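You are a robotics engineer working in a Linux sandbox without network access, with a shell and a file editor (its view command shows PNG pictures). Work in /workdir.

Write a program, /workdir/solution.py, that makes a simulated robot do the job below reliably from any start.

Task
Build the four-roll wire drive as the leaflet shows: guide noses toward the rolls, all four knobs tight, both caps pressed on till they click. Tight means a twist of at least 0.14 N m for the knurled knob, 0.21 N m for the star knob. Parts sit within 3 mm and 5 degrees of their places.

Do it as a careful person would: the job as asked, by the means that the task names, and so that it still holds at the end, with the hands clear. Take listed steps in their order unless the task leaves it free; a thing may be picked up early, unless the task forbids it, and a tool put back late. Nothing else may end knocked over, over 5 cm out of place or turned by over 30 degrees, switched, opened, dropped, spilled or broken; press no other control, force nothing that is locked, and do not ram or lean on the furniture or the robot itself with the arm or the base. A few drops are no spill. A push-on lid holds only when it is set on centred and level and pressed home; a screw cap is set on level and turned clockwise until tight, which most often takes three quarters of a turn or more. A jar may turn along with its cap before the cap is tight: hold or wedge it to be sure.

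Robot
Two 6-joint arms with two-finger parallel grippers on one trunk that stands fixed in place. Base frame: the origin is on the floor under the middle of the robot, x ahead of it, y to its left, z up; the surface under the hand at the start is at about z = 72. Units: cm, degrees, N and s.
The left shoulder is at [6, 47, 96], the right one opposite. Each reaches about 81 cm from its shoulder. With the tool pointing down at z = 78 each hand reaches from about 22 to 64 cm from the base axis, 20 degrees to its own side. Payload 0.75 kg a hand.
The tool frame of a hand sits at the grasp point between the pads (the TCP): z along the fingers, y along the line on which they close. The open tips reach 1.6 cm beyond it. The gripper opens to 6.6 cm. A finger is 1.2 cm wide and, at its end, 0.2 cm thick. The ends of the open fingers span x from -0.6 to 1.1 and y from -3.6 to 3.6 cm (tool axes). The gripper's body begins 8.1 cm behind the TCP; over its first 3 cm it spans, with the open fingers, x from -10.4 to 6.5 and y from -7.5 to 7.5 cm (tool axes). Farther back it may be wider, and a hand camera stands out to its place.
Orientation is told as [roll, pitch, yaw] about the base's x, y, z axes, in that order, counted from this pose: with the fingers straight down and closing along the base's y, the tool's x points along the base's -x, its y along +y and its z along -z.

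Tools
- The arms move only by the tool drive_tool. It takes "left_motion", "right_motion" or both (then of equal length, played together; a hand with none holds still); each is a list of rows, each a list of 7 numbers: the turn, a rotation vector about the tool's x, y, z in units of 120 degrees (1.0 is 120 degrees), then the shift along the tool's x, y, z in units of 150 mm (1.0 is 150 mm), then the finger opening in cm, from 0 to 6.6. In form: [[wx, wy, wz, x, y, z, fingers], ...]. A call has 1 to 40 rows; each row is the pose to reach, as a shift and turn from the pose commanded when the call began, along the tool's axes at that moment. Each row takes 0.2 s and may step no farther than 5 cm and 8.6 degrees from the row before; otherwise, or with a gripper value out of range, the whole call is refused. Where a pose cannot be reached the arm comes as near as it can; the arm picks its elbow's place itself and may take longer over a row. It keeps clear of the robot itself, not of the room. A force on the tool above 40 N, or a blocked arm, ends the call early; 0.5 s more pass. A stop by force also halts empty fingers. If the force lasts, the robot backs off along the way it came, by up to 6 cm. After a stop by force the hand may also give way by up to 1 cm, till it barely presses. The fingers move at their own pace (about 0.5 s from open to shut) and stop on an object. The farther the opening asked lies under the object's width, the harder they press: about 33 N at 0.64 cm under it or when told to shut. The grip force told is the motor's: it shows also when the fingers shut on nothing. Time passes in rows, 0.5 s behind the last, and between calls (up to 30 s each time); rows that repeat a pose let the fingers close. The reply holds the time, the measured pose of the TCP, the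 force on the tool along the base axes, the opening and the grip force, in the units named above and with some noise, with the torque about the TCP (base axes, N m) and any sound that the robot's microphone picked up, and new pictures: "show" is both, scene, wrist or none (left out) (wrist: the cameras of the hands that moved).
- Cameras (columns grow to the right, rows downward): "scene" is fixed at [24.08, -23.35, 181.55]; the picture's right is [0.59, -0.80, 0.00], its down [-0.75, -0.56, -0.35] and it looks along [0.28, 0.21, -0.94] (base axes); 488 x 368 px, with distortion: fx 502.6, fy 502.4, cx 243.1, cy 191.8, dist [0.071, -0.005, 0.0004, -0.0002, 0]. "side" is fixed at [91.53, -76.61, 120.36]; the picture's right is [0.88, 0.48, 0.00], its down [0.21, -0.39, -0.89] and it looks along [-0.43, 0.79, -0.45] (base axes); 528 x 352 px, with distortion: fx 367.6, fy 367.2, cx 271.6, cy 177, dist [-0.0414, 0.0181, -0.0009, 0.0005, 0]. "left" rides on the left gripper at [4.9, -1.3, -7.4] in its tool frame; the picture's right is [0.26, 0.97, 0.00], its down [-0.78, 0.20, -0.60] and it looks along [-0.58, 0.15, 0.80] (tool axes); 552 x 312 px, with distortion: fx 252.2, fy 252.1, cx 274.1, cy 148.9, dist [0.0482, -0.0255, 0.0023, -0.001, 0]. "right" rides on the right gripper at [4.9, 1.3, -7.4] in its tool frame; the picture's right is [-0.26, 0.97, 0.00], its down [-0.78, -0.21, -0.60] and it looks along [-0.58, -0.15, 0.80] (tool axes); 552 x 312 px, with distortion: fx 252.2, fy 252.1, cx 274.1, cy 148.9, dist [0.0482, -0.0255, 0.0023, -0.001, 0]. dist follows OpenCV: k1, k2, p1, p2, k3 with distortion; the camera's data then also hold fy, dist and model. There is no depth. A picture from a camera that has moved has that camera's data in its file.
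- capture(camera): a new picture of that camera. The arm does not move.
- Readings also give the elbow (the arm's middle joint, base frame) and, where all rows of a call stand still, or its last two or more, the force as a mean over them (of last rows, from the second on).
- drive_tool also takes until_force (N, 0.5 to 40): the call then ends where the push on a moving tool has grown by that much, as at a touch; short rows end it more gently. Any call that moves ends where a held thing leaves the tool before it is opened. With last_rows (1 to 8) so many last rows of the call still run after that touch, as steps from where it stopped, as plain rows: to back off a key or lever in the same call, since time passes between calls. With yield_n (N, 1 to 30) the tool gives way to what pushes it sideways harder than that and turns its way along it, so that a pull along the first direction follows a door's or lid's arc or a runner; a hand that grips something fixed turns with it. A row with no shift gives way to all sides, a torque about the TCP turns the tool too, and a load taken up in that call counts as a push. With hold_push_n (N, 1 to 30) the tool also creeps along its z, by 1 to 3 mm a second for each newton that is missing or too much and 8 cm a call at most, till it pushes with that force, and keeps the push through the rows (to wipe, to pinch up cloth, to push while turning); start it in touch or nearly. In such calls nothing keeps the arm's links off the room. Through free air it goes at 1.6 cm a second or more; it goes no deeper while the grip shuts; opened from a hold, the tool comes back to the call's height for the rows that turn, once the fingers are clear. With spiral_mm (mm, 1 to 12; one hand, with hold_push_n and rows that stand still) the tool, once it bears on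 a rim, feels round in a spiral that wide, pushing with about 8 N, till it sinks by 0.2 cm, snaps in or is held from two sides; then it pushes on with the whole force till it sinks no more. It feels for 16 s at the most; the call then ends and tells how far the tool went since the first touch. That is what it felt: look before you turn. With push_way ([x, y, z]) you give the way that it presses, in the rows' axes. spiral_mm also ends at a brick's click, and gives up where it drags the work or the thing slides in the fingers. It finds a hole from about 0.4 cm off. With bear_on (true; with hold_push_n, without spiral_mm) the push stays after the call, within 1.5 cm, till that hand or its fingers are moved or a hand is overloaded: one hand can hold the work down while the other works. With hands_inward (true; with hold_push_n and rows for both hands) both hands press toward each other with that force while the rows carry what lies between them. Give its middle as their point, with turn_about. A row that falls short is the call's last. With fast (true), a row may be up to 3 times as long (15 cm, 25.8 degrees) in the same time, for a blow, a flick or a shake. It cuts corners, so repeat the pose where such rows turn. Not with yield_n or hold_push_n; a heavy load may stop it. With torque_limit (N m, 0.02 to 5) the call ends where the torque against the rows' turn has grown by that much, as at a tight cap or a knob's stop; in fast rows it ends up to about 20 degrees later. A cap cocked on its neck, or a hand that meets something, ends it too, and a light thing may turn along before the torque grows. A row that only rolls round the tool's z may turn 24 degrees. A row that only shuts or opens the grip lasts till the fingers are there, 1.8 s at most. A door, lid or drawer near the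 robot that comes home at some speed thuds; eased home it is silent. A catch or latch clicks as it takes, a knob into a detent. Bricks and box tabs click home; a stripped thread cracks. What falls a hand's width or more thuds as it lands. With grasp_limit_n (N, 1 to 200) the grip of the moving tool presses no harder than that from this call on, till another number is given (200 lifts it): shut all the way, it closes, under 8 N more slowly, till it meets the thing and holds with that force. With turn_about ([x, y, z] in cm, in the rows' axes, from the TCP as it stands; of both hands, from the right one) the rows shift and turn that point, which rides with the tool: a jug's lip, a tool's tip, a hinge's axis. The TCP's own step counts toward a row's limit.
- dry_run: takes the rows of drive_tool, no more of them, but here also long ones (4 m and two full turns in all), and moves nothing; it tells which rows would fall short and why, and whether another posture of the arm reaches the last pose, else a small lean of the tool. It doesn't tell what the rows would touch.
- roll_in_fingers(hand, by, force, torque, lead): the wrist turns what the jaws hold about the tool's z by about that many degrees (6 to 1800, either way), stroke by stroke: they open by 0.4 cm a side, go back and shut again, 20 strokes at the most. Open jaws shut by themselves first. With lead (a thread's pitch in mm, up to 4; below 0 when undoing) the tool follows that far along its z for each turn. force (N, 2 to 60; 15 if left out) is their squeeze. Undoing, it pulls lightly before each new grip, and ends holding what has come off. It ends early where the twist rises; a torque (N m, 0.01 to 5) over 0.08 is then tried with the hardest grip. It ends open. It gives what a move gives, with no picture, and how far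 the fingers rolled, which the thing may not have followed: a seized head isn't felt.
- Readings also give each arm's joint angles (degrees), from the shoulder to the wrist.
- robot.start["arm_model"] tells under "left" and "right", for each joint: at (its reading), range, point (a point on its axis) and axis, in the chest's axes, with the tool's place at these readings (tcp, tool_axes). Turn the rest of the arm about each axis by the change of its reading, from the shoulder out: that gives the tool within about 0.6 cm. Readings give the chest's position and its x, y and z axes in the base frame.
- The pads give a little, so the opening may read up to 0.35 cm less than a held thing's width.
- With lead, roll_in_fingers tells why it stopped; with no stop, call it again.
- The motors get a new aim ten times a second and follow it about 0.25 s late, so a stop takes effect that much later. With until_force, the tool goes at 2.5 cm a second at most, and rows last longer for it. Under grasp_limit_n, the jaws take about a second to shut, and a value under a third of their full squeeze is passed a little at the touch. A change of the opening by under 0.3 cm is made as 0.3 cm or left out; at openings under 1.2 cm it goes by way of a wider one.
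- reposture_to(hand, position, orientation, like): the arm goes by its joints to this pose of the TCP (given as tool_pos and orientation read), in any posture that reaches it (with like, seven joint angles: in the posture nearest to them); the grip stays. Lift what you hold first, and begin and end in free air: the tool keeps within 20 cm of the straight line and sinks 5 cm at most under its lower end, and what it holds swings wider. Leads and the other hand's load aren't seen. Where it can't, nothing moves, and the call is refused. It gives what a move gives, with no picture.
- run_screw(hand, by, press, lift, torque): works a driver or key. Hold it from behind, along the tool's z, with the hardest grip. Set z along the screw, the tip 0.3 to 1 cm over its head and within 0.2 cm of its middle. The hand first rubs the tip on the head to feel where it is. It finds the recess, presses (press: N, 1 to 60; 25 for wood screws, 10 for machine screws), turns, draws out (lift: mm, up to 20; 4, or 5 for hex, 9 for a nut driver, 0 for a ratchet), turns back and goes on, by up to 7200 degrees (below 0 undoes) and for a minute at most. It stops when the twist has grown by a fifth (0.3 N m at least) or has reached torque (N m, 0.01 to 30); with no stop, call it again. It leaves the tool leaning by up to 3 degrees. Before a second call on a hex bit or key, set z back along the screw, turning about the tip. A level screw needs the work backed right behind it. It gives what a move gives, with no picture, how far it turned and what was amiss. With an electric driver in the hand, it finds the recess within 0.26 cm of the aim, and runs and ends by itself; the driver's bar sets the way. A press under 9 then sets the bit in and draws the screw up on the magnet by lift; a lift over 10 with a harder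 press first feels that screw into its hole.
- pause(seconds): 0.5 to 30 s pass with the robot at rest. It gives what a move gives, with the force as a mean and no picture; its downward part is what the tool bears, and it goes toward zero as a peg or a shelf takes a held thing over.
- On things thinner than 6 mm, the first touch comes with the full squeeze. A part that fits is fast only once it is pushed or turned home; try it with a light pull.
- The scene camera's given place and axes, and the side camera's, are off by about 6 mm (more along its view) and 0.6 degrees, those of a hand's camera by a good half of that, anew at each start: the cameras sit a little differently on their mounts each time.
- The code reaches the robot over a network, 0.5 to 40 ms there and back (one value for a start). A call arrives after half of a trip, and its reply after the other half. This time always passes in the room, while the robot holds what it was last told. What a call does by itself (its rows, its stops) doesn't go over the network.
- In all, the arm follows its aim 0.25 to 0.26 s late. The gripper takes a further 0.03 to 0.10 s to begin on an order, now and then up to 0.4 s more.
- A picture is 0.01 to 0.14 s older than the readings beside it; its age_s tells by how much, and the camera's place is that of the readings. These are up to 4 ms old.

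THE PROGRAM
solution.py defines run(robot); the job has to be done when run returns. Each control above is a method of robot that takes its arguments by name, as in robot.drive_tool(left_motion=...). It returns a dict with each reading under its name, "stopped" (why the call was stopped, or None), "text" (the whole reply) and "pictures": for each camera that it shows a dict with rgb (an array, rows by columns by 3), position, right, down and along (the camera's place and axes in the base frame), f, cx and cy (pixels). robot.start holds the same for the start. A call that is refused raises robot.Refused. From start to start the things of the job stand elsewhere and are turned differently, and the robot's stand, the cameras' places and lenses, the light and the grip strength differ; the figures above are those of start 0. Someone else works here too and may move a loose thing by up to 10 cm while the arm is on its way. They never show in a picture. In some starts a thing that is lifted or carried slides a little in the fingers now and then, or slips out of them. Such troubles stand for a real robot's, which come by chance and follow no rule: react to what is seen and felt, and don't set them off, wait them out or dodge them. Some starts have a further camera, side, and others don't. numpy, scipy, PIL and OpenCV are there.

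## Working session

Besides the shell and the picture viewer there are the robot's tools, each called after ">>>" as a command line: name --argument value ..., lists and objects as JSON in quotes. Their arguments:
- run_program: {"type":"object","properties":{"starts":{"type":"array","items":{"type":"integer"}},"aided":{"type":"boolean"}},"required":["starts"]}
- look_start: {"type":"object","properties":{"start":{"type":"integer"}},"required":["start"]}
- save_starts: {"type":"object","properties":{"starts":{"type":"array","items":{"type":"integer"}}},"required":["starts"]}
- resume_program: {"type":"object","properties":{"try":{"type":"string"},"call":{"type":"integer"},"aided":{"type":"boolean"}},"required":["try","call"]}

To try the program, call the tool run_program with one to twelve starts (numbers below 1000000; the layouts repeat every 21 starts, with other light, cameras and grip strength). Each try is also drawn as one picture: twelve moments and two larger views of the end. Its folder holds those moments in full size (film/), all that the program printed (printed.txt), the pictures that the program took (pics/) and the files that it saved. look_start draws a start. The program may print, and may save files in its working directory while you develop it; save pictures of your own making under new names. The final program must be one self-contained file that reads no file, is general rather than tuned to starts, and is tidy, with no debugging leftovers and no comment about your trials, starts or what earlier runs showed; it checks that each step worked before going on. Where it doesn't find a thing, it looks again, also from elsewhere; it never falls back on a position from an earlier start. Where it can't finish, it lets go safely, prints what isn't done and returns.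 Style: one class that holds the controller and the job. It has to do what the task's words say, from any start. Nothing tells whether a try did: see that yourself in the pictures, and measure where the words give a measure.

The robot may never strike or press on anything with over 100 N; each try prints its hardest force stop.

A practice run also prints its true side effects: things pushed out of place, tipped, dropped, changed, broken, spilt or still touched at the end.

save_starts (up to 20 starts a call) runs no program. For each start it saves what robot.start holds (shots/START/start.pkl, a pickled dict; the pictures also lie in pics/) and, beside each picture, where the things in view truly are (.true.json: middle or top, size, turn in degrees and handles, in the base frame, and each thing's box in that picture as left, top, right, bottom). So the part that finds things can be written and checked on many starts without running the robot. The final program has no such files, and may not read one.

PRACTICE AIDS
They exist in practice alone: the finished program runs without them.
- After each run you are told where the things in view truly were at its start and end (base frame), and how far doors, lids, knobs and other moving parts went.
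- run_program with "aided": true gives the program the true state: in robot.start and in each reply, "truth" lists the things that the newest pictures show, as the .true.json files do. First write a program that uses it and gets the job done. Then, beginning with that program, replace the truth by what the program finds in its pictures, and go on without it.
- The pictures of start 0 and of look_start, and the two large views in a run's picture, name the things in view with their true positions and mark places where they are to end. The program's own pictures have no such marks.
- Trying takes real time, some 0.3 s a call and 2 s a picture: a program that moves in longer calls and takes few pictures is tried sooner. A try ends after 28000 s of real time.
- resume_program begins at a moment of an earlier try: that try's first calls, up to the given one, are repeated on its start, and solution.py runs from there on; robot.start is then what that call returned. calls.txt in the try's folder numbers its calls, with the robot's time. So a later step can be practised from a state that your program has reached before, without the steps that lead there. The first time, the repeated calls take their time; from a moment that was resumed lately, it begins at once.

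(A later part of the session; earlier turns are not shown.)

```bash
cd /workdir && sed -n 341,645p src/g_job.py; cat src/x_dev.py; cat full.py
```

```text
            self.slide(arm, lifted(goal, before), lifted(goal, after), 3)
            height = self.height(arm, seat)
            say('  h %.2f' % after, sh(inv(seat) @ arm.part.T), self.reply[arm.name + '_force'])
            if height < depth + .1 or before - height < .15:
                return height

    def relax(self, arm):
        """Take the load off an arm whose part bears on something."""
        arm.way = np.zeros(6)
        self.send(arm, [self.aim(arm, arm.q, 0)] * 2)

    def let_go(self, arm, T):
        """Open as wide as there is room and rise, leaving the part at the pose T."""
        self.relax(arm)
        part, tool, opening = arm.part, self.tool(arm), arm.width + .85
        part.T, arm.part = T, None
        way_up, obstacles = [lifted(tool, dz) for dz in range(4)], self.obstacles(part)
        for _ in range(3):
            opening += .6 * (self.clearance(arm, way_up, opening + .6, obstacles).min() > .2)
        self.fingers(arm, min(opening, 6.6))
        say('release', opening, self.tool(arm)[:3, 3] - tool[:3, 3])
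        self.glide(arm, lifted(tool, KINDS[part.kind].height + 1.5))

    def put_down(self, arm, goals):
        """Set the held part on the table, at the best of the goals or else at any free place."""
        part, name = arm.part, arm.part.kind
        seat = self.best_seat(arm, goals) if goals else None
        if seat is None:
            spots, level = self.free_spots(part), pose(R=at_rest(name, part.T)[:3, :3])
            spots = spots[np.argsort(np.linalg.norm(spots[:, :2] - (38, 4 * arm.side), axis=1))[:40:4]]
            turns = range(0, 360, 20) if KINDS[name].period or not upright(level) else (0,)
            seat = self.best_seat(arm, [grounded(name, flat(*spot, turn * DEG) @ level)
                                        for spot in spots for turn in turns], -np.inf)
        self.make_room(arm)
        self.reach(arm, lifted(seat @ inv(arm.held), 1.2))
        self.lower(arm, seat, -.5)
        self.let_go(arm, grounded(name, at_rest(name, part.T)))

    def seek_hole(self, arm):
        """Feel round under a light push. The search has to end in a stop, which alone tells where the command is."""
        way = forward(arm, arm.command)[:3, :3].T @ -UP
        self.send(arm, [arm.command] * 2, hold_push_n=6, push_way=way.tolist(), spiral_mm=3)
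        if not self.reply['stopped']:
            self.slide(arm, self.tool(arm), lifted(self.tool(arm), -1), 12, until_force=1)

    def sink(self, arm, seat, point, drop, swing):
        """Lower the held part a little while the wrist alone draws one of its points over the seat and stirs it."""
        tool, J = self.tool(arm), forward(arm, arm.q, True)[1][:, 3:5]
        levers = J[:2] + np.cross(J[3:].T, apply(arm.part.T, point) - tool[:3, 3]).T[:2]
        miss = (apply(arm.part.T, point) - apply(seat, point))[:2]
        rows = np.arange(1, 41 if swing else 4)[:, None]
        track = -miss * max(1 - .05 / np.linalg.norm(miss), 0) * np.minimum(rows / 2, 1)
        sway = np.linalg.solve(levers, track.T).T + swing * np.sin(2 * np.pi * rows / (8, 10)) / np.linalg.norm(levers, axis=0)
        self.slide(arm, tool, lifted(tool, -drop), len(rows), sway)

    def feel_in(self, arm, seat, aside):
        """Come down over the seat and sink onto it. Where the part bears, it is stirred and then led in a spiral."""
        name = arm.part.kind
        depth = THREADS[name][0] if name in THREADS else CAP_REST if name == 'cap' else 0.
        point = np.array([(STUD_X + PIN_X) / 2 - AXLE_X if name == 'arm' else 0, 0, 0])
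        outward, along = (about(2, a)[:, 0] for a in (self.bearing(arm, seat[:3, 3]), heading_of(self.tool(arm))))
        aim = pose(aside * along - .04 * outward) @ seat  # a part that bears is pushed outward
        self.hover(arm, lifted(aim @ inv(arm.held), KINDS[name].entry + .4), apply(arm.held, point), .1)
        stalls, load, idle = 0, 0., self.reply[arm.name + '_force'][2]
        for _ in range(20):
            before = self.height(arm, seat)
            if stalls == 0:
                self.sink(arm, aim, point, min(.35 if name == 'arm' else .5, before - depth + .25), 0)
            elif stalls < 3 or name == 'arm':
                self.sink(arm, aim, point, np.clip((2.5 - load) / 6, -.3, .3), .12 + .04 * stalls)
            else:
                self.seek_hole(arm)
            height, load = self.height(arm, seat), self.reply[arm.name + '_force'][2] - idle
            miss = np.linalg.norm((apply(arm.part.T, point) - apply(seat, point))[:2])
            say('  h', stalls, sh(inv(seat) @ arm.part.T), '%.2f' % miss, self.reply[arm.name + '_force'], '%.1f' % load)
            if height < depth + (.17 if stalls else .1) or miss > .6:
                return miss < .45
            stalls = stalls + 1 if before - height < (.25 if load > 3 else .12) else 0
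            if stalls > 4:
                break
        return False

    def insert(self, arm, goal):
        """Bring the held part onto its seat, lining it up anew whenever it does not go on; the seat is returned."""
        part, name, seat, least = arm.part, arm.part.kind, None, -.45
        for attempt, aside in enumerate((0, 0, .12, -.12, 0, .2, -.2)):
            if seat is None:
                seat = self.best_seat(arm, [goal], least)
                if seat is None:
                    break
                self.make_room(arm)
                self.stage = 'over ' + name
                self.reach(arm, lifted(seat @ inv(arm.held), KINDS[name].entry + 1.))
            views = self.both_views(arm)
            if not self.measure_hold(arm, views, attempt > 0):
                break
            if name in ('press', 'cap'):
                seat = self.on_axle(seat, 'arm' if name == 'press' else 'press', views)
            merit = self.rate(arm, [seat @ inv(arm.held)], arm.width + .5, self.obstacles(part))[0]
            if merit < least:
                seat = None
                continue
            least = max(least, min(merit - .2, 0))
            self.stage = 'insert ' + name
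            if self.feel_in(arm, seat, aside) and self.secure(arm, seat) or not self.draw_off(arm, seat):
                say('seated', attempt, sh(inv(seat) @ part.T), truth_near(self, seat))
                return seat
        raise RuntimeError('it did not go onto its place')

    def draw_off(self, arm, seat):
        """Lift the held part straight off its seat; False if it holds fast there."""
        self.relax(arm)
        rise = KINDS[arm.part.kind].entry + 1. - self.height(arm, seat)
        return not self.clicked(arm.part) and self.glide(arm, lifted(self.tool(arm), rise), until_force=22)

    def secure(self, arm, seat):
        """Before the fingers open: a cap has to click, a knob to take on its thread, and a pressure arm, which can
        pivot in the fingers unfelt, to be seen on its seat."""
        if arm.part.kind == 'cap':
            return self.press_home(arm, seat)
        if arm.part.kind == 'arm':
            seen = self.measure_hold(arm, self.both_views(arm), True)
            say('home', seen, sh(inv(seat) @ arm.part.T))
            return seen and (np.abs(gap(seat, arm.part.T)) < spread(.3, 4)).all()
        return arm.part.kind not in THREADS or self.start_thread(arm, seat)

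    # ------------------------------------------------------------ the caps

    def clicked(self, part):
        return part.kind == 'cap' and ('snap' in self.sounds or 'click' in self.sounds)

    def press_home(self, arm, seat):
        """Press the cap straight down, harder step by step, till it clicks; between tries it may level itself."""
        for _ in range(3):
            for _ in range(16):
                felt = np.array(self.reply.get(arm.name + '_mean force', self.reply[arm.name + '_force']))
                say('push', felt, sh(inv(seat) @ arm.part.T), truth_near(self, seat)[-1:])
                if self.clicked(arm.part) or np.linalg.norm(felt) > 32:
                    break
                torques = forward(arm, arm.q, True)[1][:3].T @ np.r_[.5 * felt[:2], -3.] / 100
                self.send(arm, [arm.command + GIVE * torques] * 2)
            self.relax(arm)
            if self.clicked(arm.part):
                return True
            self.send(arm, [arm.command] * 4, [arm.width + .7] * 2 + [0] * 2)
        return False

    # ------------------------------------------------------------ the knobs

    def start_thread(self, arm, seat):
        """Give the held knob a first turn and try it with a light pull."""
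        axis, tool, arm.trim = pose(seat[:3, 3]), self.tool(arm), np.zeros(6)

        def at(angle, dz):
            return axis @ flat(0, 0, dz, angle * DEG) @ inv(axis) @ tool

        angles = np.arange(-20, 21, 4)
        merits = self.rate(arm, [at(a, 0) for a in angles], arm.width, self.obstacles(arm.part), 1.)
        first, *_, last = angles[(merits > min(merits[5] - .2, 0)) | (np.abs(angles) < 5)]
        turn = [at(a, -.3) for a in np.r_[last * ease(4), last + (first - last) * ease(8)]]
        self.follow(arm, [joints_for(arm, T) for T in turn])
        before = arm.part.T[2, 3]
        self.follow(arm, [joints_for(arm, at(first, dz)) for dz in (.2, .4, .6, .6)])
        rise = arm.part.T[2, 3] - before
        self.follow(arm, [joints_for(arm, at(first, dz)) for dz in (.3, 0, -.1)])
        say('thread', first, last, 'rise %.2f' % rise)
        return rise < .3

    def twist(self, arm, axis):
        """Torque on the hand about an upright axis, in N m."""
        lever = (self.tool(arm)[:3, 3] - axis) / 100
        return self.reply[arm.name + '_torque'][2] + np.cross(lever, self.reply[arm.name + '_force'])[2]

    def tighten(self, part):
        """Run a knob down its thread stroke by stroke, then nip it up in small steps till the twist is high enough."""
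        plan, (rest, pitch, tight) = self.plan_strokes(part), THREADS[part.kind]
        arm, axis, shape = plan.arm, part.T[:3, 3], KINDS[part.kind]
        say('strokes', arm.name, plan.tilt / DEG, plan.middle / DEG, plan.half / DEG)

        def at(angle):
            hold = grasp(part.kind, plan.middle + angle, plan.tilt)[0]
            return pose(axis + UP * max(rest - part.turns * pitch, .1)) @ hold

        def position():
            return wrap(heading_of(self.tool(arm)) - plan.middle)

        def sweep(end):
            start = position()
            angles = start + (end - start) * glide_in(int(abs(end - start) / (6 * DEG)) + 2)
            return [joints_for(arm, at(angle)) for angle in angles]

        def take_hold(angle):
            path = [arm.q] + sweep(angle)
            self.follow(arm, path + path[-1:] * 2, [shape.width + 1.] * (len(path) + 1) + [0])
            if arm.width < shape.width - .6:
                raise RuntimeError('the fingers missed it')
            return position()

        self.make_room(arm)
        self.reach(arm, lifted(at(0), shape.height + .3), grips=shape.width + 1.)
        miss = self.hover(arm, lifted(at(0), shape.height), np.zeros(3), .15, 2)
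        self.slide(arm, lifted(at(0), shape.height + miss[2]), at(0))
        arm.trim, idle, gained, margin = np.zeros(6), [.1], 0., .12
        while gained < tight + margin:
            if part.turns > 12:
                raise RuntimeError('it turns without getting tight')
            start = take_hold(plan.half)
            free = self.follow(arm, sweep(-plan.half), torque_limit=tight + .11)
            part.turns += max(start - position(), 10 * DEG) / (2 * np.pi)
            say('stroke', free, 'turns %.2f' % part.turns, 'twist %.2f' % self.twist(arm, axis),
                self.reply[arm.name + '_force'], arm.width, truth_near(self, part.T))
            if free and self.twist(arm, axis) < np.median(idle) + tight:
                idle.append(self.twist(arm, axis))
                continue
            start, twists = take_hold(min(plan.half, 14 * DEG)), [0.]
            for angle in np.arange(start, -min(plan.half, 14 * DEG), -1.5 * DEG):
                self.follow(arm, [joints_for(arm, at(angle))] * 2)
                twists.append(self.twist(arm, axis) - np.median(idle))
                gained = max(gained, np.mean(twists[-2:]))
                say(' nip %.1f %.1f twist %.2f idle %.2f' % (angle / DEG, position() / DEG, twists[-1], np.median(idle)), truth_near(self, part.T))
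                if gained > tight + .1 or twists[-1] > tight + .25:
                    break
            margin = max(margin - .02, .04)
        self.fingers(arm, shape.width + 1.)
        say('opened', truth_near(self, part.T))
        self.follow(arm, sweep(0))
        self.glide(arm, lifted(self.tool(arm), shape.height + 1.5))
        say('risen', truth_near(self, part.T))

    # ------------------------------------------------------------ the job

    def confirm(self, arm, part):
        """Whether a part that has been let go is seen on its seat, at the first or at a second look."""
        for second in (False, True):
            views = ([self.anchor(self.overlook(arm, part, heading_of(self.tool(arm)) + np.array([0, 30, -30]) * DEG))]
                     if second else self.both_views(arm)[::-1])
            fit = self.find_part(part, views, 6)
            say('confirm', second, round(fit.share, 2), fit.count, sh(inv(part.T) @ fit.T), truth_near(self, part.T))
            if fit.share > .56 and np.abs(gap(part.T, fit.T)[:3]).max() < .3:
                return True
        return False

    def place(self, name, goal):
        """Fetch a part and leave it on its seat; one that is not seen to sit there is taken up and set again."""
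        arm = self.fetch(name, goal)
        part = arm.part
        for attempt in range(3):
            seat, tool, width = self.insert(arm, goal), self.tool(arm), arm.width
            self.stage = 'release ' + name
            self.let_go(arm, seat)
            if name in THREADS or name == 'cap' or self.confirm(arm, part):
                break
            if attempt == 2:
                print(f'{NAMES[name]}: felt to be seated, but not seen clearly')
                break
            self.stage = 'regrip ' + name
            self.reach(arm, lifted(tool, KINDS[name].height + 1.), grips=width + 1.1)
            self.grip(arm, part, tool, width + .15)
            self.draw_off(arm, seat)
        part.placed, part.turns = True, 0.
        return part

    def mount(self, name, slot):
        """One step of the leaflet, begun anew after any setback."""
        part, patience, self.reference = None, 10, self.scene()
        while patience > 0:
            try:
                part = part or self.place(name, self.plate @ pose(slot))
                if name in THREADS:
                    self.stage = 'tighten ' + name
                    self.tighten(part)
                return True
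            except (RuntimeError, LookupError, self.robot.Refused) as setback:
                print(f'{NAMES[name]}: {setback}')
                say('SETBACK', name, setback)
                self.stage = 'recover ' + name
                self.empty_hands()
                patience -= 5 if isinstance(setback, LookupError) else 1
        return False

    def empty_hands(self):
        """Put down what a hand still holds, and lift the fingers clear."""
        for arm in self.arms:
            try:
                if arm.part:
                    self.make_room(arm)
                    self.put_down(arm, [])
                elif not arm.parked:
                    self.fingers(arm, max(arm.grip, arm.width + .8))
                    self.glide(arm, lifted(self.tool(arm), np.clip(CARRY_HEIGHT - self.tool(arm)[2, 3], 0, 5)))
            except (RuntimeError, self.robot.Refused) as setback:
                print(f'{arm.name} hand: {setback}')

    def build(self):
        steps = list(STEPS)
        if self.set_up():
            while steps and self.mount(*steps[0]):
                say('DONE', steps[0][0], self.reply['time'])
                steps.pop(0)
        for arm in self.arms:
            self.park(arm)
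        if steps:
            print('Not done:', ', '.join(NAMES[name] for name, _ in steps))
        else:
            print('The wire drive is built.')


import os, pickle, base64, zlib
np.set_printoptions(precision=2,suppress=True,linewidth=220,floatmode='fixed')
def say(*a):
    if 'TAP' in globals():
        with open('say.txt','a') as f: print('[%d %.0fs]'%(len(TAP.log)-1,TAP.W.reply['time']),*a,file=f)
    else: print(*a)
def extra(W): return [l for l in W.reply['text'].split('\n') if not l.startswith(('left_','right_','time','chest','truth')) and 'joints allow' not in l]
def truth_near(W,T): return [(t['name'][:7],t['centre'],t['yaw'],t['tilt']) for t in W.reply.get('truth',[]) if np.hypot(*(t['centre'][:2]-T[:2,3]))<4.5 and abs(t['foot_top_z'][0]-T[2,3]-.4)<.9]
def truth_of(W,p): return [(t['centre'],t['tilt']) for t in W.reply.get('truth',[]) if KIND[t['name']]==p.kind and np.hypot(*(t['centre'][:2]-p.T[:2,3]))<5]
KIND={'motor pinion':'pinion','inlet wire guide':'inlet','middle wire guide':'middle','outlet wire guide':'outlet','drive gear':'gear','drive roll':'drive','pressure arm':'arm','pressure roll':'press','knurled knob':'knurl','star knob':'star','axle cap':'cap'}
def truepose(t):
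    k=KIND[t['name']];T=flat(*t['centre'][:2],t['foot_top_z'][0],(t['yaw']+90)*DEG)
    return T@pose({'inlet':(0,.65,0),'outlet':(0,-.65,0),'arm':(-3.45,0,0)}.get(k,(0,0,0)))
def sh(T): return np.r_[T[:3,3],Rotation.from_matrix(T[:3,:3]).as_euler('xyz',degrees=True)]
class Tap:
    def __init__(s,robot): s._r=robot;s.start=robot.start;s.Refused=robot.Refused;s.log=[('old',{},{},None)]*globals().get('CALL0',0)+[('start',{},robot.start,None)];s.W=None;s.truth={};s.states={}
    def __getattr__(s,name):
        f=getattr(s._r,name)
        def call(**k):
            W=s.W
            if s.log[-1][2].get('pictures') or name=='capture' or k.get('show'): s.states.setdefault(len(s.log)-1,s.state())
            o=f(**k);slim=dict(o,text='\n'.join(extra(SimpleNamespace(reply=o))),pictures={c:{a:b for a,b in p.items() if a!='rgb'} for c,p in (o.get('pictures') or {}).items()})
            for c,p in (o.get('pictures') or {}).items(): os.makedirs('my',exist_ok=True);cv2.imwrite(f'my/{len(s.log):03d}_{c}.png',np.uint8(p['rgb'])[...,::-1])
            if 'truth' in o: slim['truth']=pickle.dumps(o['truth'])
            s.log.append((name,{a:np.float32(b) if 'motion' in a else b for a,b in k.items()},slim,dict(cal=W.calibration.copy(),parts=[(p.kind,p.T.copy()) for p in W.parts],held=[a.part and (a.part.kind,a.held.copy()) for a in W.arms],cmd=[a.command.copy() for a in W.arms],way=[a.way.copy() for a in W.arms],note=getattr(W,'stage',''))))
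            if 'heard' in o.get('text',''): say('HEARD',[l for l in o['text'].split('\n') if 'heard' in l])
            if o.get('stopped') or 'out of reach' in o.get('text','') : say('STOPPED',o.get('stopped'),[l for l in o['text'].split('\n') if 'reach' in l])
            return o
        return call
    def state(s): return pickle.dumps({k:v for k,v in vars(s.W).items() if k not in ('robot','reply','trace','reference') and not callable(v)})
    def mark(s,label=''):
        s.states[len(s.log)-1]=s.state();print('== mark',len(s.log)-1,label,'t',s.W.reply['time'])
    def save(s): pickle.dump(s.log,open('log.pkl','wb'));pickle.dump(s.states,open('states.pkl','wb'))
def begin(robot,state=None):
    R=globals()['TAP']=Tap(robot)
    if state is None: W=WireDrive(R)
    else:
        W=WireDrive.__new__(WireDrive);vars(W).update(pickle.loads(zlib.decompress(base64.b64decode(state))));W.robot=R;W.reply=robot.start;W.trace=[]
    R.W=W;return R,W
def run(robot):
    R,W=begin(robot,globals().get('STATE'))
    try: experiment(R,W)
    except Exception:
        import traceback;print(traceback.format_exc())
    R.mark('end');R.save()
def experiment(R,W): W.build()
```

```bash
cd /workdir && cat src/c_shape.py
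```

```text
# ---------------------------------------------------------------- shapes
# Plate frame: on its top face at the middle pocket, x away from the robot. A part's frame lies at the
# middle of its underside (under the axle for a pressure arm), turned like the plate when assembled.
# A block is an upright box with rounded corners: x, y, half length, half width, radius, bottom, top.

PLATE_HEIGHT = 5.42
PLATE_OUTLINE = rectangle(9.44, 10.44, x=2.01)
POCKETS = (8., 0., -8.)
LANES = (3.6, -3.6)
MOTOR_X, SHAFT_X, AXLE_X, PIN_X, STUD_X = -3.744, -2., 2.06, 5.62, 8.82
POSTS = [(x, y, r, z0, z1) for y in LANES for x, r, z0, z1 in (
    (SHAFT_X, .5, 0, 2.22), (SHAFT_X, .27, 2.22, 3.13), (PIN_X, .3, 0, 1.36), (STUD_X, .35, 0, 2.1))]
FACES = ((0, -1), (1, -1), (0, 1), (1, 1))


def disc(r, z0, z1, x=0., y=0.):
    return x, y, 0, 0, r, z0, z1


PLATE_BLOCKS = ([(2, 0, 9.5, 10.5, 0, -PLATE_HEIGHT, 0), (2, 0, 9.5, 11.5, 0, -PLATE_HEIGHT, .2 - PLATE_HEIGHT),
                 disc(.47, 0, 1.4, MOTOR_X)] + [(0, y, .92, 1.44, 0, 0, .5) for y in POCKETS]
                + [disc(r, z0, z1, x, y) for x, y, r, z0, z1 in POSTS])
LEAFLET_BLOCK, LEAFLET_LEAN = (6, 0, 6, 21.3, 0, 0, 30), 30 * DEG
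GUIDES = ('inlet', 'middle', 'outlet')
NOSE = {'inlet': -1, 'middle': 0, 'outlet': 1}
GUIDE_BLOCK = (0, 0, .6, 1.1, 0, 0, 2.6)


def kind(blocks, width, low, period, entry):
    """width: across the grip; low: how far above the underside the fingertips stay; period: of its symmetry;
    entry: how far above its seat it first meets its post or pocket."""
    return SimpleNamespace(blocks=blocks, width=width, low=low, period=period * DEG, entry=entry,
                           height=max(block[6] for block in blocks))


KINDS = {
    'inlet': kind([GUIDE_BLOCK, (0, -1.6, 0, .5, .35, 1.2, 2.)], 1.2, 1., 360, .5),
    'middle': kind([GUIDE_BLOCK], 1.2, 1., 180, .5),
    'outlet': kind([GUIDE_BLOCK, (0, 1.6, 0, .5, .35, 1.2, 2.)], 1.2, 1., 360, .5),
    'pinion': kind([disc(1.8, 0, 1.)], 3.5, .2, 60, 1.4),
    'gear': kind([disc(2.2, 0, 1.)], 4.3, .2, 0, 3.13),
    'drive': kind([disc(2., 0, 1.2)], 4., .25, 0, 2.13),
    'knurl': kind([disc(1.3, 0, 1.4)], 2.6, .3, 0, .93),
    'arm': kind([(3.44, 0, 4.55, 1.1, 0, 0, 1.), disc(.5, 1., 2.1), disc(.35, 2.1, 3.)], 1., 1.2, 360, 2.1),
    'star': kind([disc(1.65, .9, 2.), disc(.95, 0, .9)], 3.2, .8, 0, 1.1),
    'press': kind([disc(2., 0, 1.2)], 4., .25, 0, 2.),
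    'cap': kind([disc(.9, 0, 1.4)], 1.8, .3, 0, .8)}

NAMES = {'inlet': 'inlet guide', 'middle': 'middle guide', 'outlet': 'outlet guide', 'pinion': 'motor pinion',
         'gear': 'drive gear', 'drive': 'drive roll', 'knurl': 'knurled knob', 'arm': 'pressure arm',
         'star': 'star knob', 'press': 'pressure roll', 'cap': 'axle cap'}

# Knobs: the height at which one rests on its thread, the pitch, and the twist that counts as tight.
THREADS = {'knurl': (.68, .1, .14), 'star': (.8, .125, .21)}
CAP_REST = .2

# The leaflet's steps in their order: the part and its place on the plate.
STEPS = ([(name, (0, y, 0)) for name, y in zip(GUIDES, POCKETS)] + [('pinion', (MOTOR_X, 0, 0))]
         + [(name, (x, y, z)) for name, x, z in (
             ('gear', SHAFT_X, 0), ('drive', SHAFT_X, 1.), ('knurl', SHAFT_X, 2.2), ('arm', AXLE_X, 0),
             ('star', STUD_X, 1.), ('press', AXLE_X, 1.), ('cap', AXLE_X, 2.2)) for y in LANES])


def block_planes(block, T, grow=0.):
    x, y, a, b, r, z0, z1 = block
    outline = rectangle(a + r, b + r, x, y) if a + b else circle(r, 12, x, y)
    return prism(outline, z0, z1, -grow) @ inv(T)


def corners(block):
    x, y, a, b, r, z0, z1 = block
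    outline = rectangle(a + r, b + r, x, y) if a + b else circle(r, 20, x, y)
    return np.array([(*point, z) for point in outline for z in (z0, z1)])


def hull_of(name, T):
    return apply(T, np.vstack([corners(block) for block in KINDS[name].blocks]))


def middle_of(name, T):
    return apply(T, corners(KINDS[name].blocks[0]).mean(0))


def turned(name, T, angle):
    """A part's pose after a turn about the upright through its middle."""
    return flat(*middle_of(name, T), angle) @ pose(-middle_of(name, T)) @ T


def grounded(name, T):
    """A part's pose, raised or lowered till it touches the table."""
    return lifted(T, TABLE - hull_of(name, T)[:, 2].min())


def rests(name):
    """The ways in which a part can lie on the table, as far as they look different; the first is upright."""
    tips = {'cap': (0, 90, 180), 'star': (0, 54, 90, 180), 'arm': (0, 90, -90), 'middle': (0, 90, 180),
            'inlet': (0, -90, 180, 47, 149), 'outlet': (0, 90, 180, -47, -149)}.get(name, (0, 90))
    sides = (90, -90)[:(name in GUIDES) + abs(NOSE.get(name, 0))]
    return [about(0, tip * DEG) for tip in tips] + [about(1, side * DEG) for side in sides]


def unspun(name, T):
    """The pose of a round part that lies on its side, spun about its axis so that its y points upward."""
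    return T @ flat(0, 0, 0, -np.arctan2(T[2, 0], T[2, 1])) if KINDS[name].period < 2 and abs(T[2, 2]) < .999 else T


def at_rest(name, T):
    """A pose tipped about its origin into the nearest way to lie."""
    T = unspun(name, T) if abs(T[2, 2]) < .9 else T
    R = max(rests(name), key=lambda R: R[2] @ T[2, :3])
    return flat(*T[:3, 3], yaw_of(T[:3, :3] @ R.T)) @ pose(R=R)


def upright(T):
    return T[2, 2] > .9


def rest_poses(name, place, fallen):
    """Poses of a part with its middle over a place on the table, at all turns: upright or, if fallen, any way."""
    for R in rests(name) if fallen else [np.eye(3)]:
        period = KINDS[name].period if abs(R[2, 2]) > .99 else 2 * np.pi
        T = grounded(name, pose(place - middle_of(name, pose(R=R)), R))
        yield from (turned(name, T, turn) for turn in np.arange(0, period if period > 2 else .1, 12 * DEG))


def distance(X, block):
    """Signed distance of points from a block."""
    x, y, a, b, r, z0, z1 = block
    u, v = np.abs(X[..., 0] - x) - a, np.abs(X[..., 1] - y) - b
    side = np.hypot(u.clip(0), v.clip(0)) + np.minimum(np.maximum(u, v), 0) - r
    over = np.maximum(z0 - X[..., 2], X[..., 2] - z1)
    return np.hypot(side.clip(0), over.clip(0)) + np.minimum(np.maximum(side, over), 0)


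PLATE_SOLIDS = ([prism(PLATE_OUTLINE, -.92, -.11), prism(circle(.47, 6, MOTOR_X), 0, 1.336, .02)]
                + [prism(circle(r, 16, x, y), z0, z1, .02) for x, y, r, z0, z1 in POSTS]
                + [prism(wall, 0, .51, .04) for y in POCKETS for sign in (-1, 1)
                   for wall in (rectangle(.142, 1.44, sign * .782, y), rectangle(.925, .152, 0, y + sign * 1.288))])


def plate_model(eye):
    E = []
    for i, (axis, sign) in enumerate(FACES):
        a, b = PLATE_OUTLINE[i - 1], PLATE_OUTLINE[i]
        z = -.875 if (eye[axis] - a[axis]) * sign > 0 else -.09
        E.append(line((*a, z), (*b, z), 14))
    for y in POCKETS:
        outer, inner = rectangle(.925, 1.44, y=y), rectangle(.64, 1.135, y=y)
        for i, (axis, sign) in enumerate(FACES):
            facing = (eye[axis] - outer[i, axis]) * sign / np.linalg.norm(eye - (0, y, 0))
            if abs(facing) > .25:
                wall = outer if facing > 0 else inner
                E += [line((*wall[i - 1], z), (*wall[i], z), 4 - i % 2, dark) for z, dark in ((0, UP), (.51, -UP))]
    for x, y, r, z0, z1 in POSTS:
        near, plain = np.arctan2(eye[1] - y, eye[0] - x), int(x != STUD_X)
        E.append(flanks(r, z0, z1, 4, eye, x, y))
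        if z0 == 0:
            E.append(arc(r, 0, 3, near, 1, x, y, up=plain))
        E.append(arc(r, z1 - .03, 3, near, 1, x, y, up=-1) if r > .4 else
                 arc(r - .07, z1, 3, near + np.pi, .9, x, y, up=plain))
    foot, top = circle(.47, 6, MOTOR_X), circle(.345, 6, MOTOR_X)
    for i in range(6):
        E += [line((*foot[i - 1], 0), (*foot[i], 0), 1), line((*top[i - 1], 1.39), (*top[i], 1.39), 1),
              line((*foot[i], 0), (*foot[i], 1.29), 3)]
    return np.vstack(E), PLATE_SOLIDS


def box_edges(eye, outline, z0, z1, counts):
    facing = [(eye[axis] - outline[i, axis]) * sign / np.linalg.norm(eye - (*outline[i], z1))
              for i, (axis, sign) in enumerate(FACES)]
    E = []
    for i in range(4):
        E += [line((*outline[i - 1], z), (*outline[i], z), counts[i % 2])
              for z, open_face in ((z1, eye[2] > z1), (z0, eye[2] < z0)) if open_face or facing[i] > .12]
        if max(facing[i], facing[(i + 1) % 4]) > .12:
            E.append(line((*outline[i], z0), (*outline[i], z1), counts[2]))
    return E


def polygon(outline, z, n=1, inward=0):
    return np.vstack([line((*a, z), (*b, z), n, (*(-inward * (a + b)), 0))
                      for a, b in zip(np.roll(outline, 1, 0), outline)])


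def part_edges(name, eye):
    near, solids = np.arctan2(eye[1], eye[0]), []
    if eye[2] < KINDS[name].height and name not in GUIDES + ('arm',):  # from the side or from below
        E = []
        for *_, r, z0, z1 in KINDS[name].blocks:
            E += [flanks(r, z0, z1, 5, eye), arc(r, z1 - .1, 12, near, 1.3),
                  arc(r, z0, 28) if eye[2] < z0 else arc(r, z0, 12, near, 1.3)]
            solids.append(prism(circle(r), z0, z1, .15))
    elif name in ('pinion', 'gear'):
        r, bore = (1.8, polygon(circle(.478, 6), .97, 4, 1)) if name == 'pinion' else (2.2, arc(.517, .97, 24, out=-1))
        E = [bore, flanks(r + .08, 0, .97, 5, eye)]
        if np.linalg.norm(eye) > 14:  # from here on the teeth blur into a rim
            E += [arc(r, .97, 20, near + np.pi, 1.5), arc(r, 0, 16, near, 1.3)]
    elif name == 'drive':
        E = [arc(.517, 1.19, 20, out=-1), arc(1.677, 1.19, 32, out=-1), arc(1.935, 1.19, 24),
             arc(2.01, .04, 12, near, 1.3), flanks(2., 0, 1.19, 4, eye)]
    elif name == 'press':
        E = [arc(.517, 1.17, 24, out=-1), arc(1.94, 1.17, 36), arc(1.99, .02, 10, near, 1.2),
             flanks(1.95, 0, 1.17, 3, eye)]
    elif name == 'knurl':
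        E = [arc(.312, 1.38, 16, out=-1), arc(1.21, 1.38, 28), arc(1.25, 0, 12, near, 1.2),
             flanks(1.3, 0, 1.38, 4, eye)]
    elif name == 'cap':
        E = [arc(.897, 1.22, 12, near, 1.6), arc(.897, 1.22, 8, near + np.pi, 1.2), arc(.895, .01, 12, near, 1.3),
             flanks(.895, 0, 1.22, 5, eye)]
    elif name == 'star':
        lobes = circle(1, 48) * (1.579 + .115 * np.cos(np.arange(48) * np.pi / 4))[:, None]
        under = polygon(lobes, .9)
        E = [arc(.387, 2., 14, out=-1), arc(.56, 2., 20, out=1), polygon(lobes, 1.91), arc(.936, 0, 6, near, 1),
             under[under[:, :2] @ (np.cos(near), np.sin(near)) > .5]]
        solids = [prism(circle(1.48), .9, 1.8, .1)]
    elif name == 'arm':
        E = box_edges(eye, rectangle(4.53, 1.085, 3.44), 0, .99, (4, 12, 1))
        E += [arc(.345, .99, 12, x=PIN_X - AXLE_X, out=-1), arc(.446, .99, 12, x=STUD_X - AXLE_X, out=-1),
              flanks(.49, .99, 2.09, 4, eye), arc(.49, .99, 6, near, 1.2), flanks(.354, 2.09, 2.84, 3, eye),
              arc(.284, 2.94, 4, near + np.pi, 1)]
        solids = [prism(circle(.49), .99, 2.09), prism(circle(.354), 2.09, 2.94)]
    else:
        outline, nose = rectangle(.59, 1.1), NOSE[name]
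        E, solids = box_edges(eye, outline, .01, 2.55, (7, 4, 7)), [prism(outline, 0, 2.55, .05)]
        end = np.sign(eye[1])
        if end != nose and abs(eye[1]) - 1.1 > .4 * np.linalg.norm(eye) and np.linalg.norm(eye) < 14:
            E.append(arc(.1, 1.1 * end, 8, y=1.6, out=-1)[:, [0, 2, 1, 3, 5, 4, 6, 8, 7]])  # the wire's hole
        if nose:
            across = np.cross((0, 1, 0), eye - (0, 0, 1.6))
            across /= np.linalg.norm(across)
            E += [line((0, nose * 1.1, 1.6) + side * .5 * across, (0, nose * 2.4, 1.6) + side * .21 * across, 6)
                  for side in (-1, 1)]
    return np.vstack(E), solids


def part_model(name, shaded=True):
    """A part's edges by the eye's place; unshaded, they do not tell which side is the darker."""
    def model(eye):
        E, solids = part_edges(name, eye)
        return E * np.repeat((1, 1, shaded), 3), solids
    return model


# Cross-sections of a finger along the tool's z: z, far x, near x, inner y, outer y (from the pad's plane).
FINGER = np.array([[1.6, -.19, .77, 0, .32], [-1.7, -1.33, 1.47, .28, 1.64],
                   [-4.3, -2.7, 2.9, .5, 3.2], [-8., -2.9, 2.9, .5, 4.2]])
PAD = np.array([.29, 0, 1.32])  # a point between the pads, close to their tips


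def finger_model(opening):
    E = []
    for side in (-1, 1):
        for a, b, n, dark in (((-.189, -.005, 1.6), (-1.915, .454, -3.4), 14, (1, 1, 0)),
                              ((-.189, -.005, 1.6), (.772, -.005, 1.6), 6, (0, 1, 0)),
                              ((.772, .339, 1.6), (1.468, 1.642, -1.7), 14, (-1, -1, 0))):
            a, b = np.add([a, b], (0, opening / 2, 0)) * (1, side, 1)
            E.append(line(a, b, n, np.multiply(dark, (1, side, 1))))
    return lambda eye: (np.vstack(E), [])


def finger_hulls(opening, grow=0.):
    """Corner points of the convex pieces of both fingers, in the tool frame."""
    return [np.array([(x, side * (opening / 2 + y), z + grow) for z, far, near, inner, outer in FINGER[i:i + 2]
                      for x in (far - grow, near + grow) for y in (inner + .1 - grow, outer + grow)])
            for side in (-1, 1) for i in range(2)]


def hand_points(opening, side):
    """Points on the fingers and on the gripper's body, in the tool frame, and the margin that each wants."""
    fingers = []
    for z in (1.6, 1.2, .7, .1, -.7, -1.7, -3, -4.3, -6):
        far, near, inner, outer = (np.interp(-z, -FINGER[:, 0], column) for column in FINGER[:, 1:].T)
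        fingers += [(x, s * (opening / 2 + y), z) for x in np.linspace(far, near, 4) for y in (inner, outer)
                    for s in (-1, 1)]
    body = [np.stack(np.meshgrid(*ticks), -1).reshape(-1, 3) for ticks in (
        ((-3, 0, 3), np.linspace(-7.5, 7.5, 9), (-8.1, -11)),
        ((-10.4, -8, -5.5), (-2.5, 0, 2.5), (-8.1, -11)),
        ((3.8, 6.5), np.array([-1.5, 0, 1.5]) - 1.3 * side, (-6.7, -8.5, -11)),
        ((-3.5, 3.5), (-3.5, 0, 3.5), (-14, -18, -22)))]
    points = np.vstack([fingers, *body])
    return points, np.interp(-points[:, 2], (-1.6, 8), (0, .5))


def grasp(name, heading, tilt):
    """Tool pose in a part's frame that holds it at the fingertips, whose lowest corner lies near its axis,
    and the width between the pads. A guide may also be taken from end to end."""
    R, behind = hand_axes(heading, tilt), np.interp(tilt / DEG, (0, 15, 30, 48), (.48, .25, .05, -.15))
    if name == 'star':  # it may lie at the end of the reach
        behind += np.interp(tilt / DEG, (36, 45), (0, .35))
    corner = np.array([-behind * np.cos(heading), -behind * np.sin(heading), KINDS[name].low])
    width = KINDS[name].width
    if name in GUIDES and abs(np.cos(heading)) > .7:
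        corner[1] += .65 * NOSE[name]
        width = 2.2 + 1.3 * abs(NOSE[name])
    return pose(corner - R @ (FINGER[0, 2], 0, FINGER[0, 0]), R), width


def tipping_grasps(name, T, tilt):
    """Tool poses, with their widths, that hold a fallen part by a near-level axis, about which it can be tipped."""
    shape = KINDS[name]
    holds = [(about(2, spin * DEG)[:, 0], (0, 0, shape.low + .5), shape.width)
             for spin in ((0,) if name in GUIDES else range(0, 180, 15))]
    holds.append((UP, (0, 0, shape.height / 2), shape.height))
    if name in GUIDES:
        holds.append(((0, 1, 0), (0, .65 * NOSE[name], shape.low + .5), 2.2 + 1.3 * abs(NOSE[name])))
    for axis, point, width in holds:
        for x, y, z in (T[:3, :3] @ axis, -T[:3, :3] @ axis):
            if abs(z) < (.3 if name in GUIDES else .2):
                R = hand_axes(np.arctan2(-x, y), tilt)
                yield pose(apply(T, point) - R @ (PAD + (.15 * np.sign(tilt), 0, 0)), R), width


def headroom(part, tool):
    """How far the fingertips have to rise from a grasp to be level with the part's top."""
    tips = apply(tool, [(x, 0, FINGER[0, 0]) for x in FINGER[0, 1:3]])
    return hull_of(part.kind, part.T)[:, 2].max() - tips[:, 2].min()
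```

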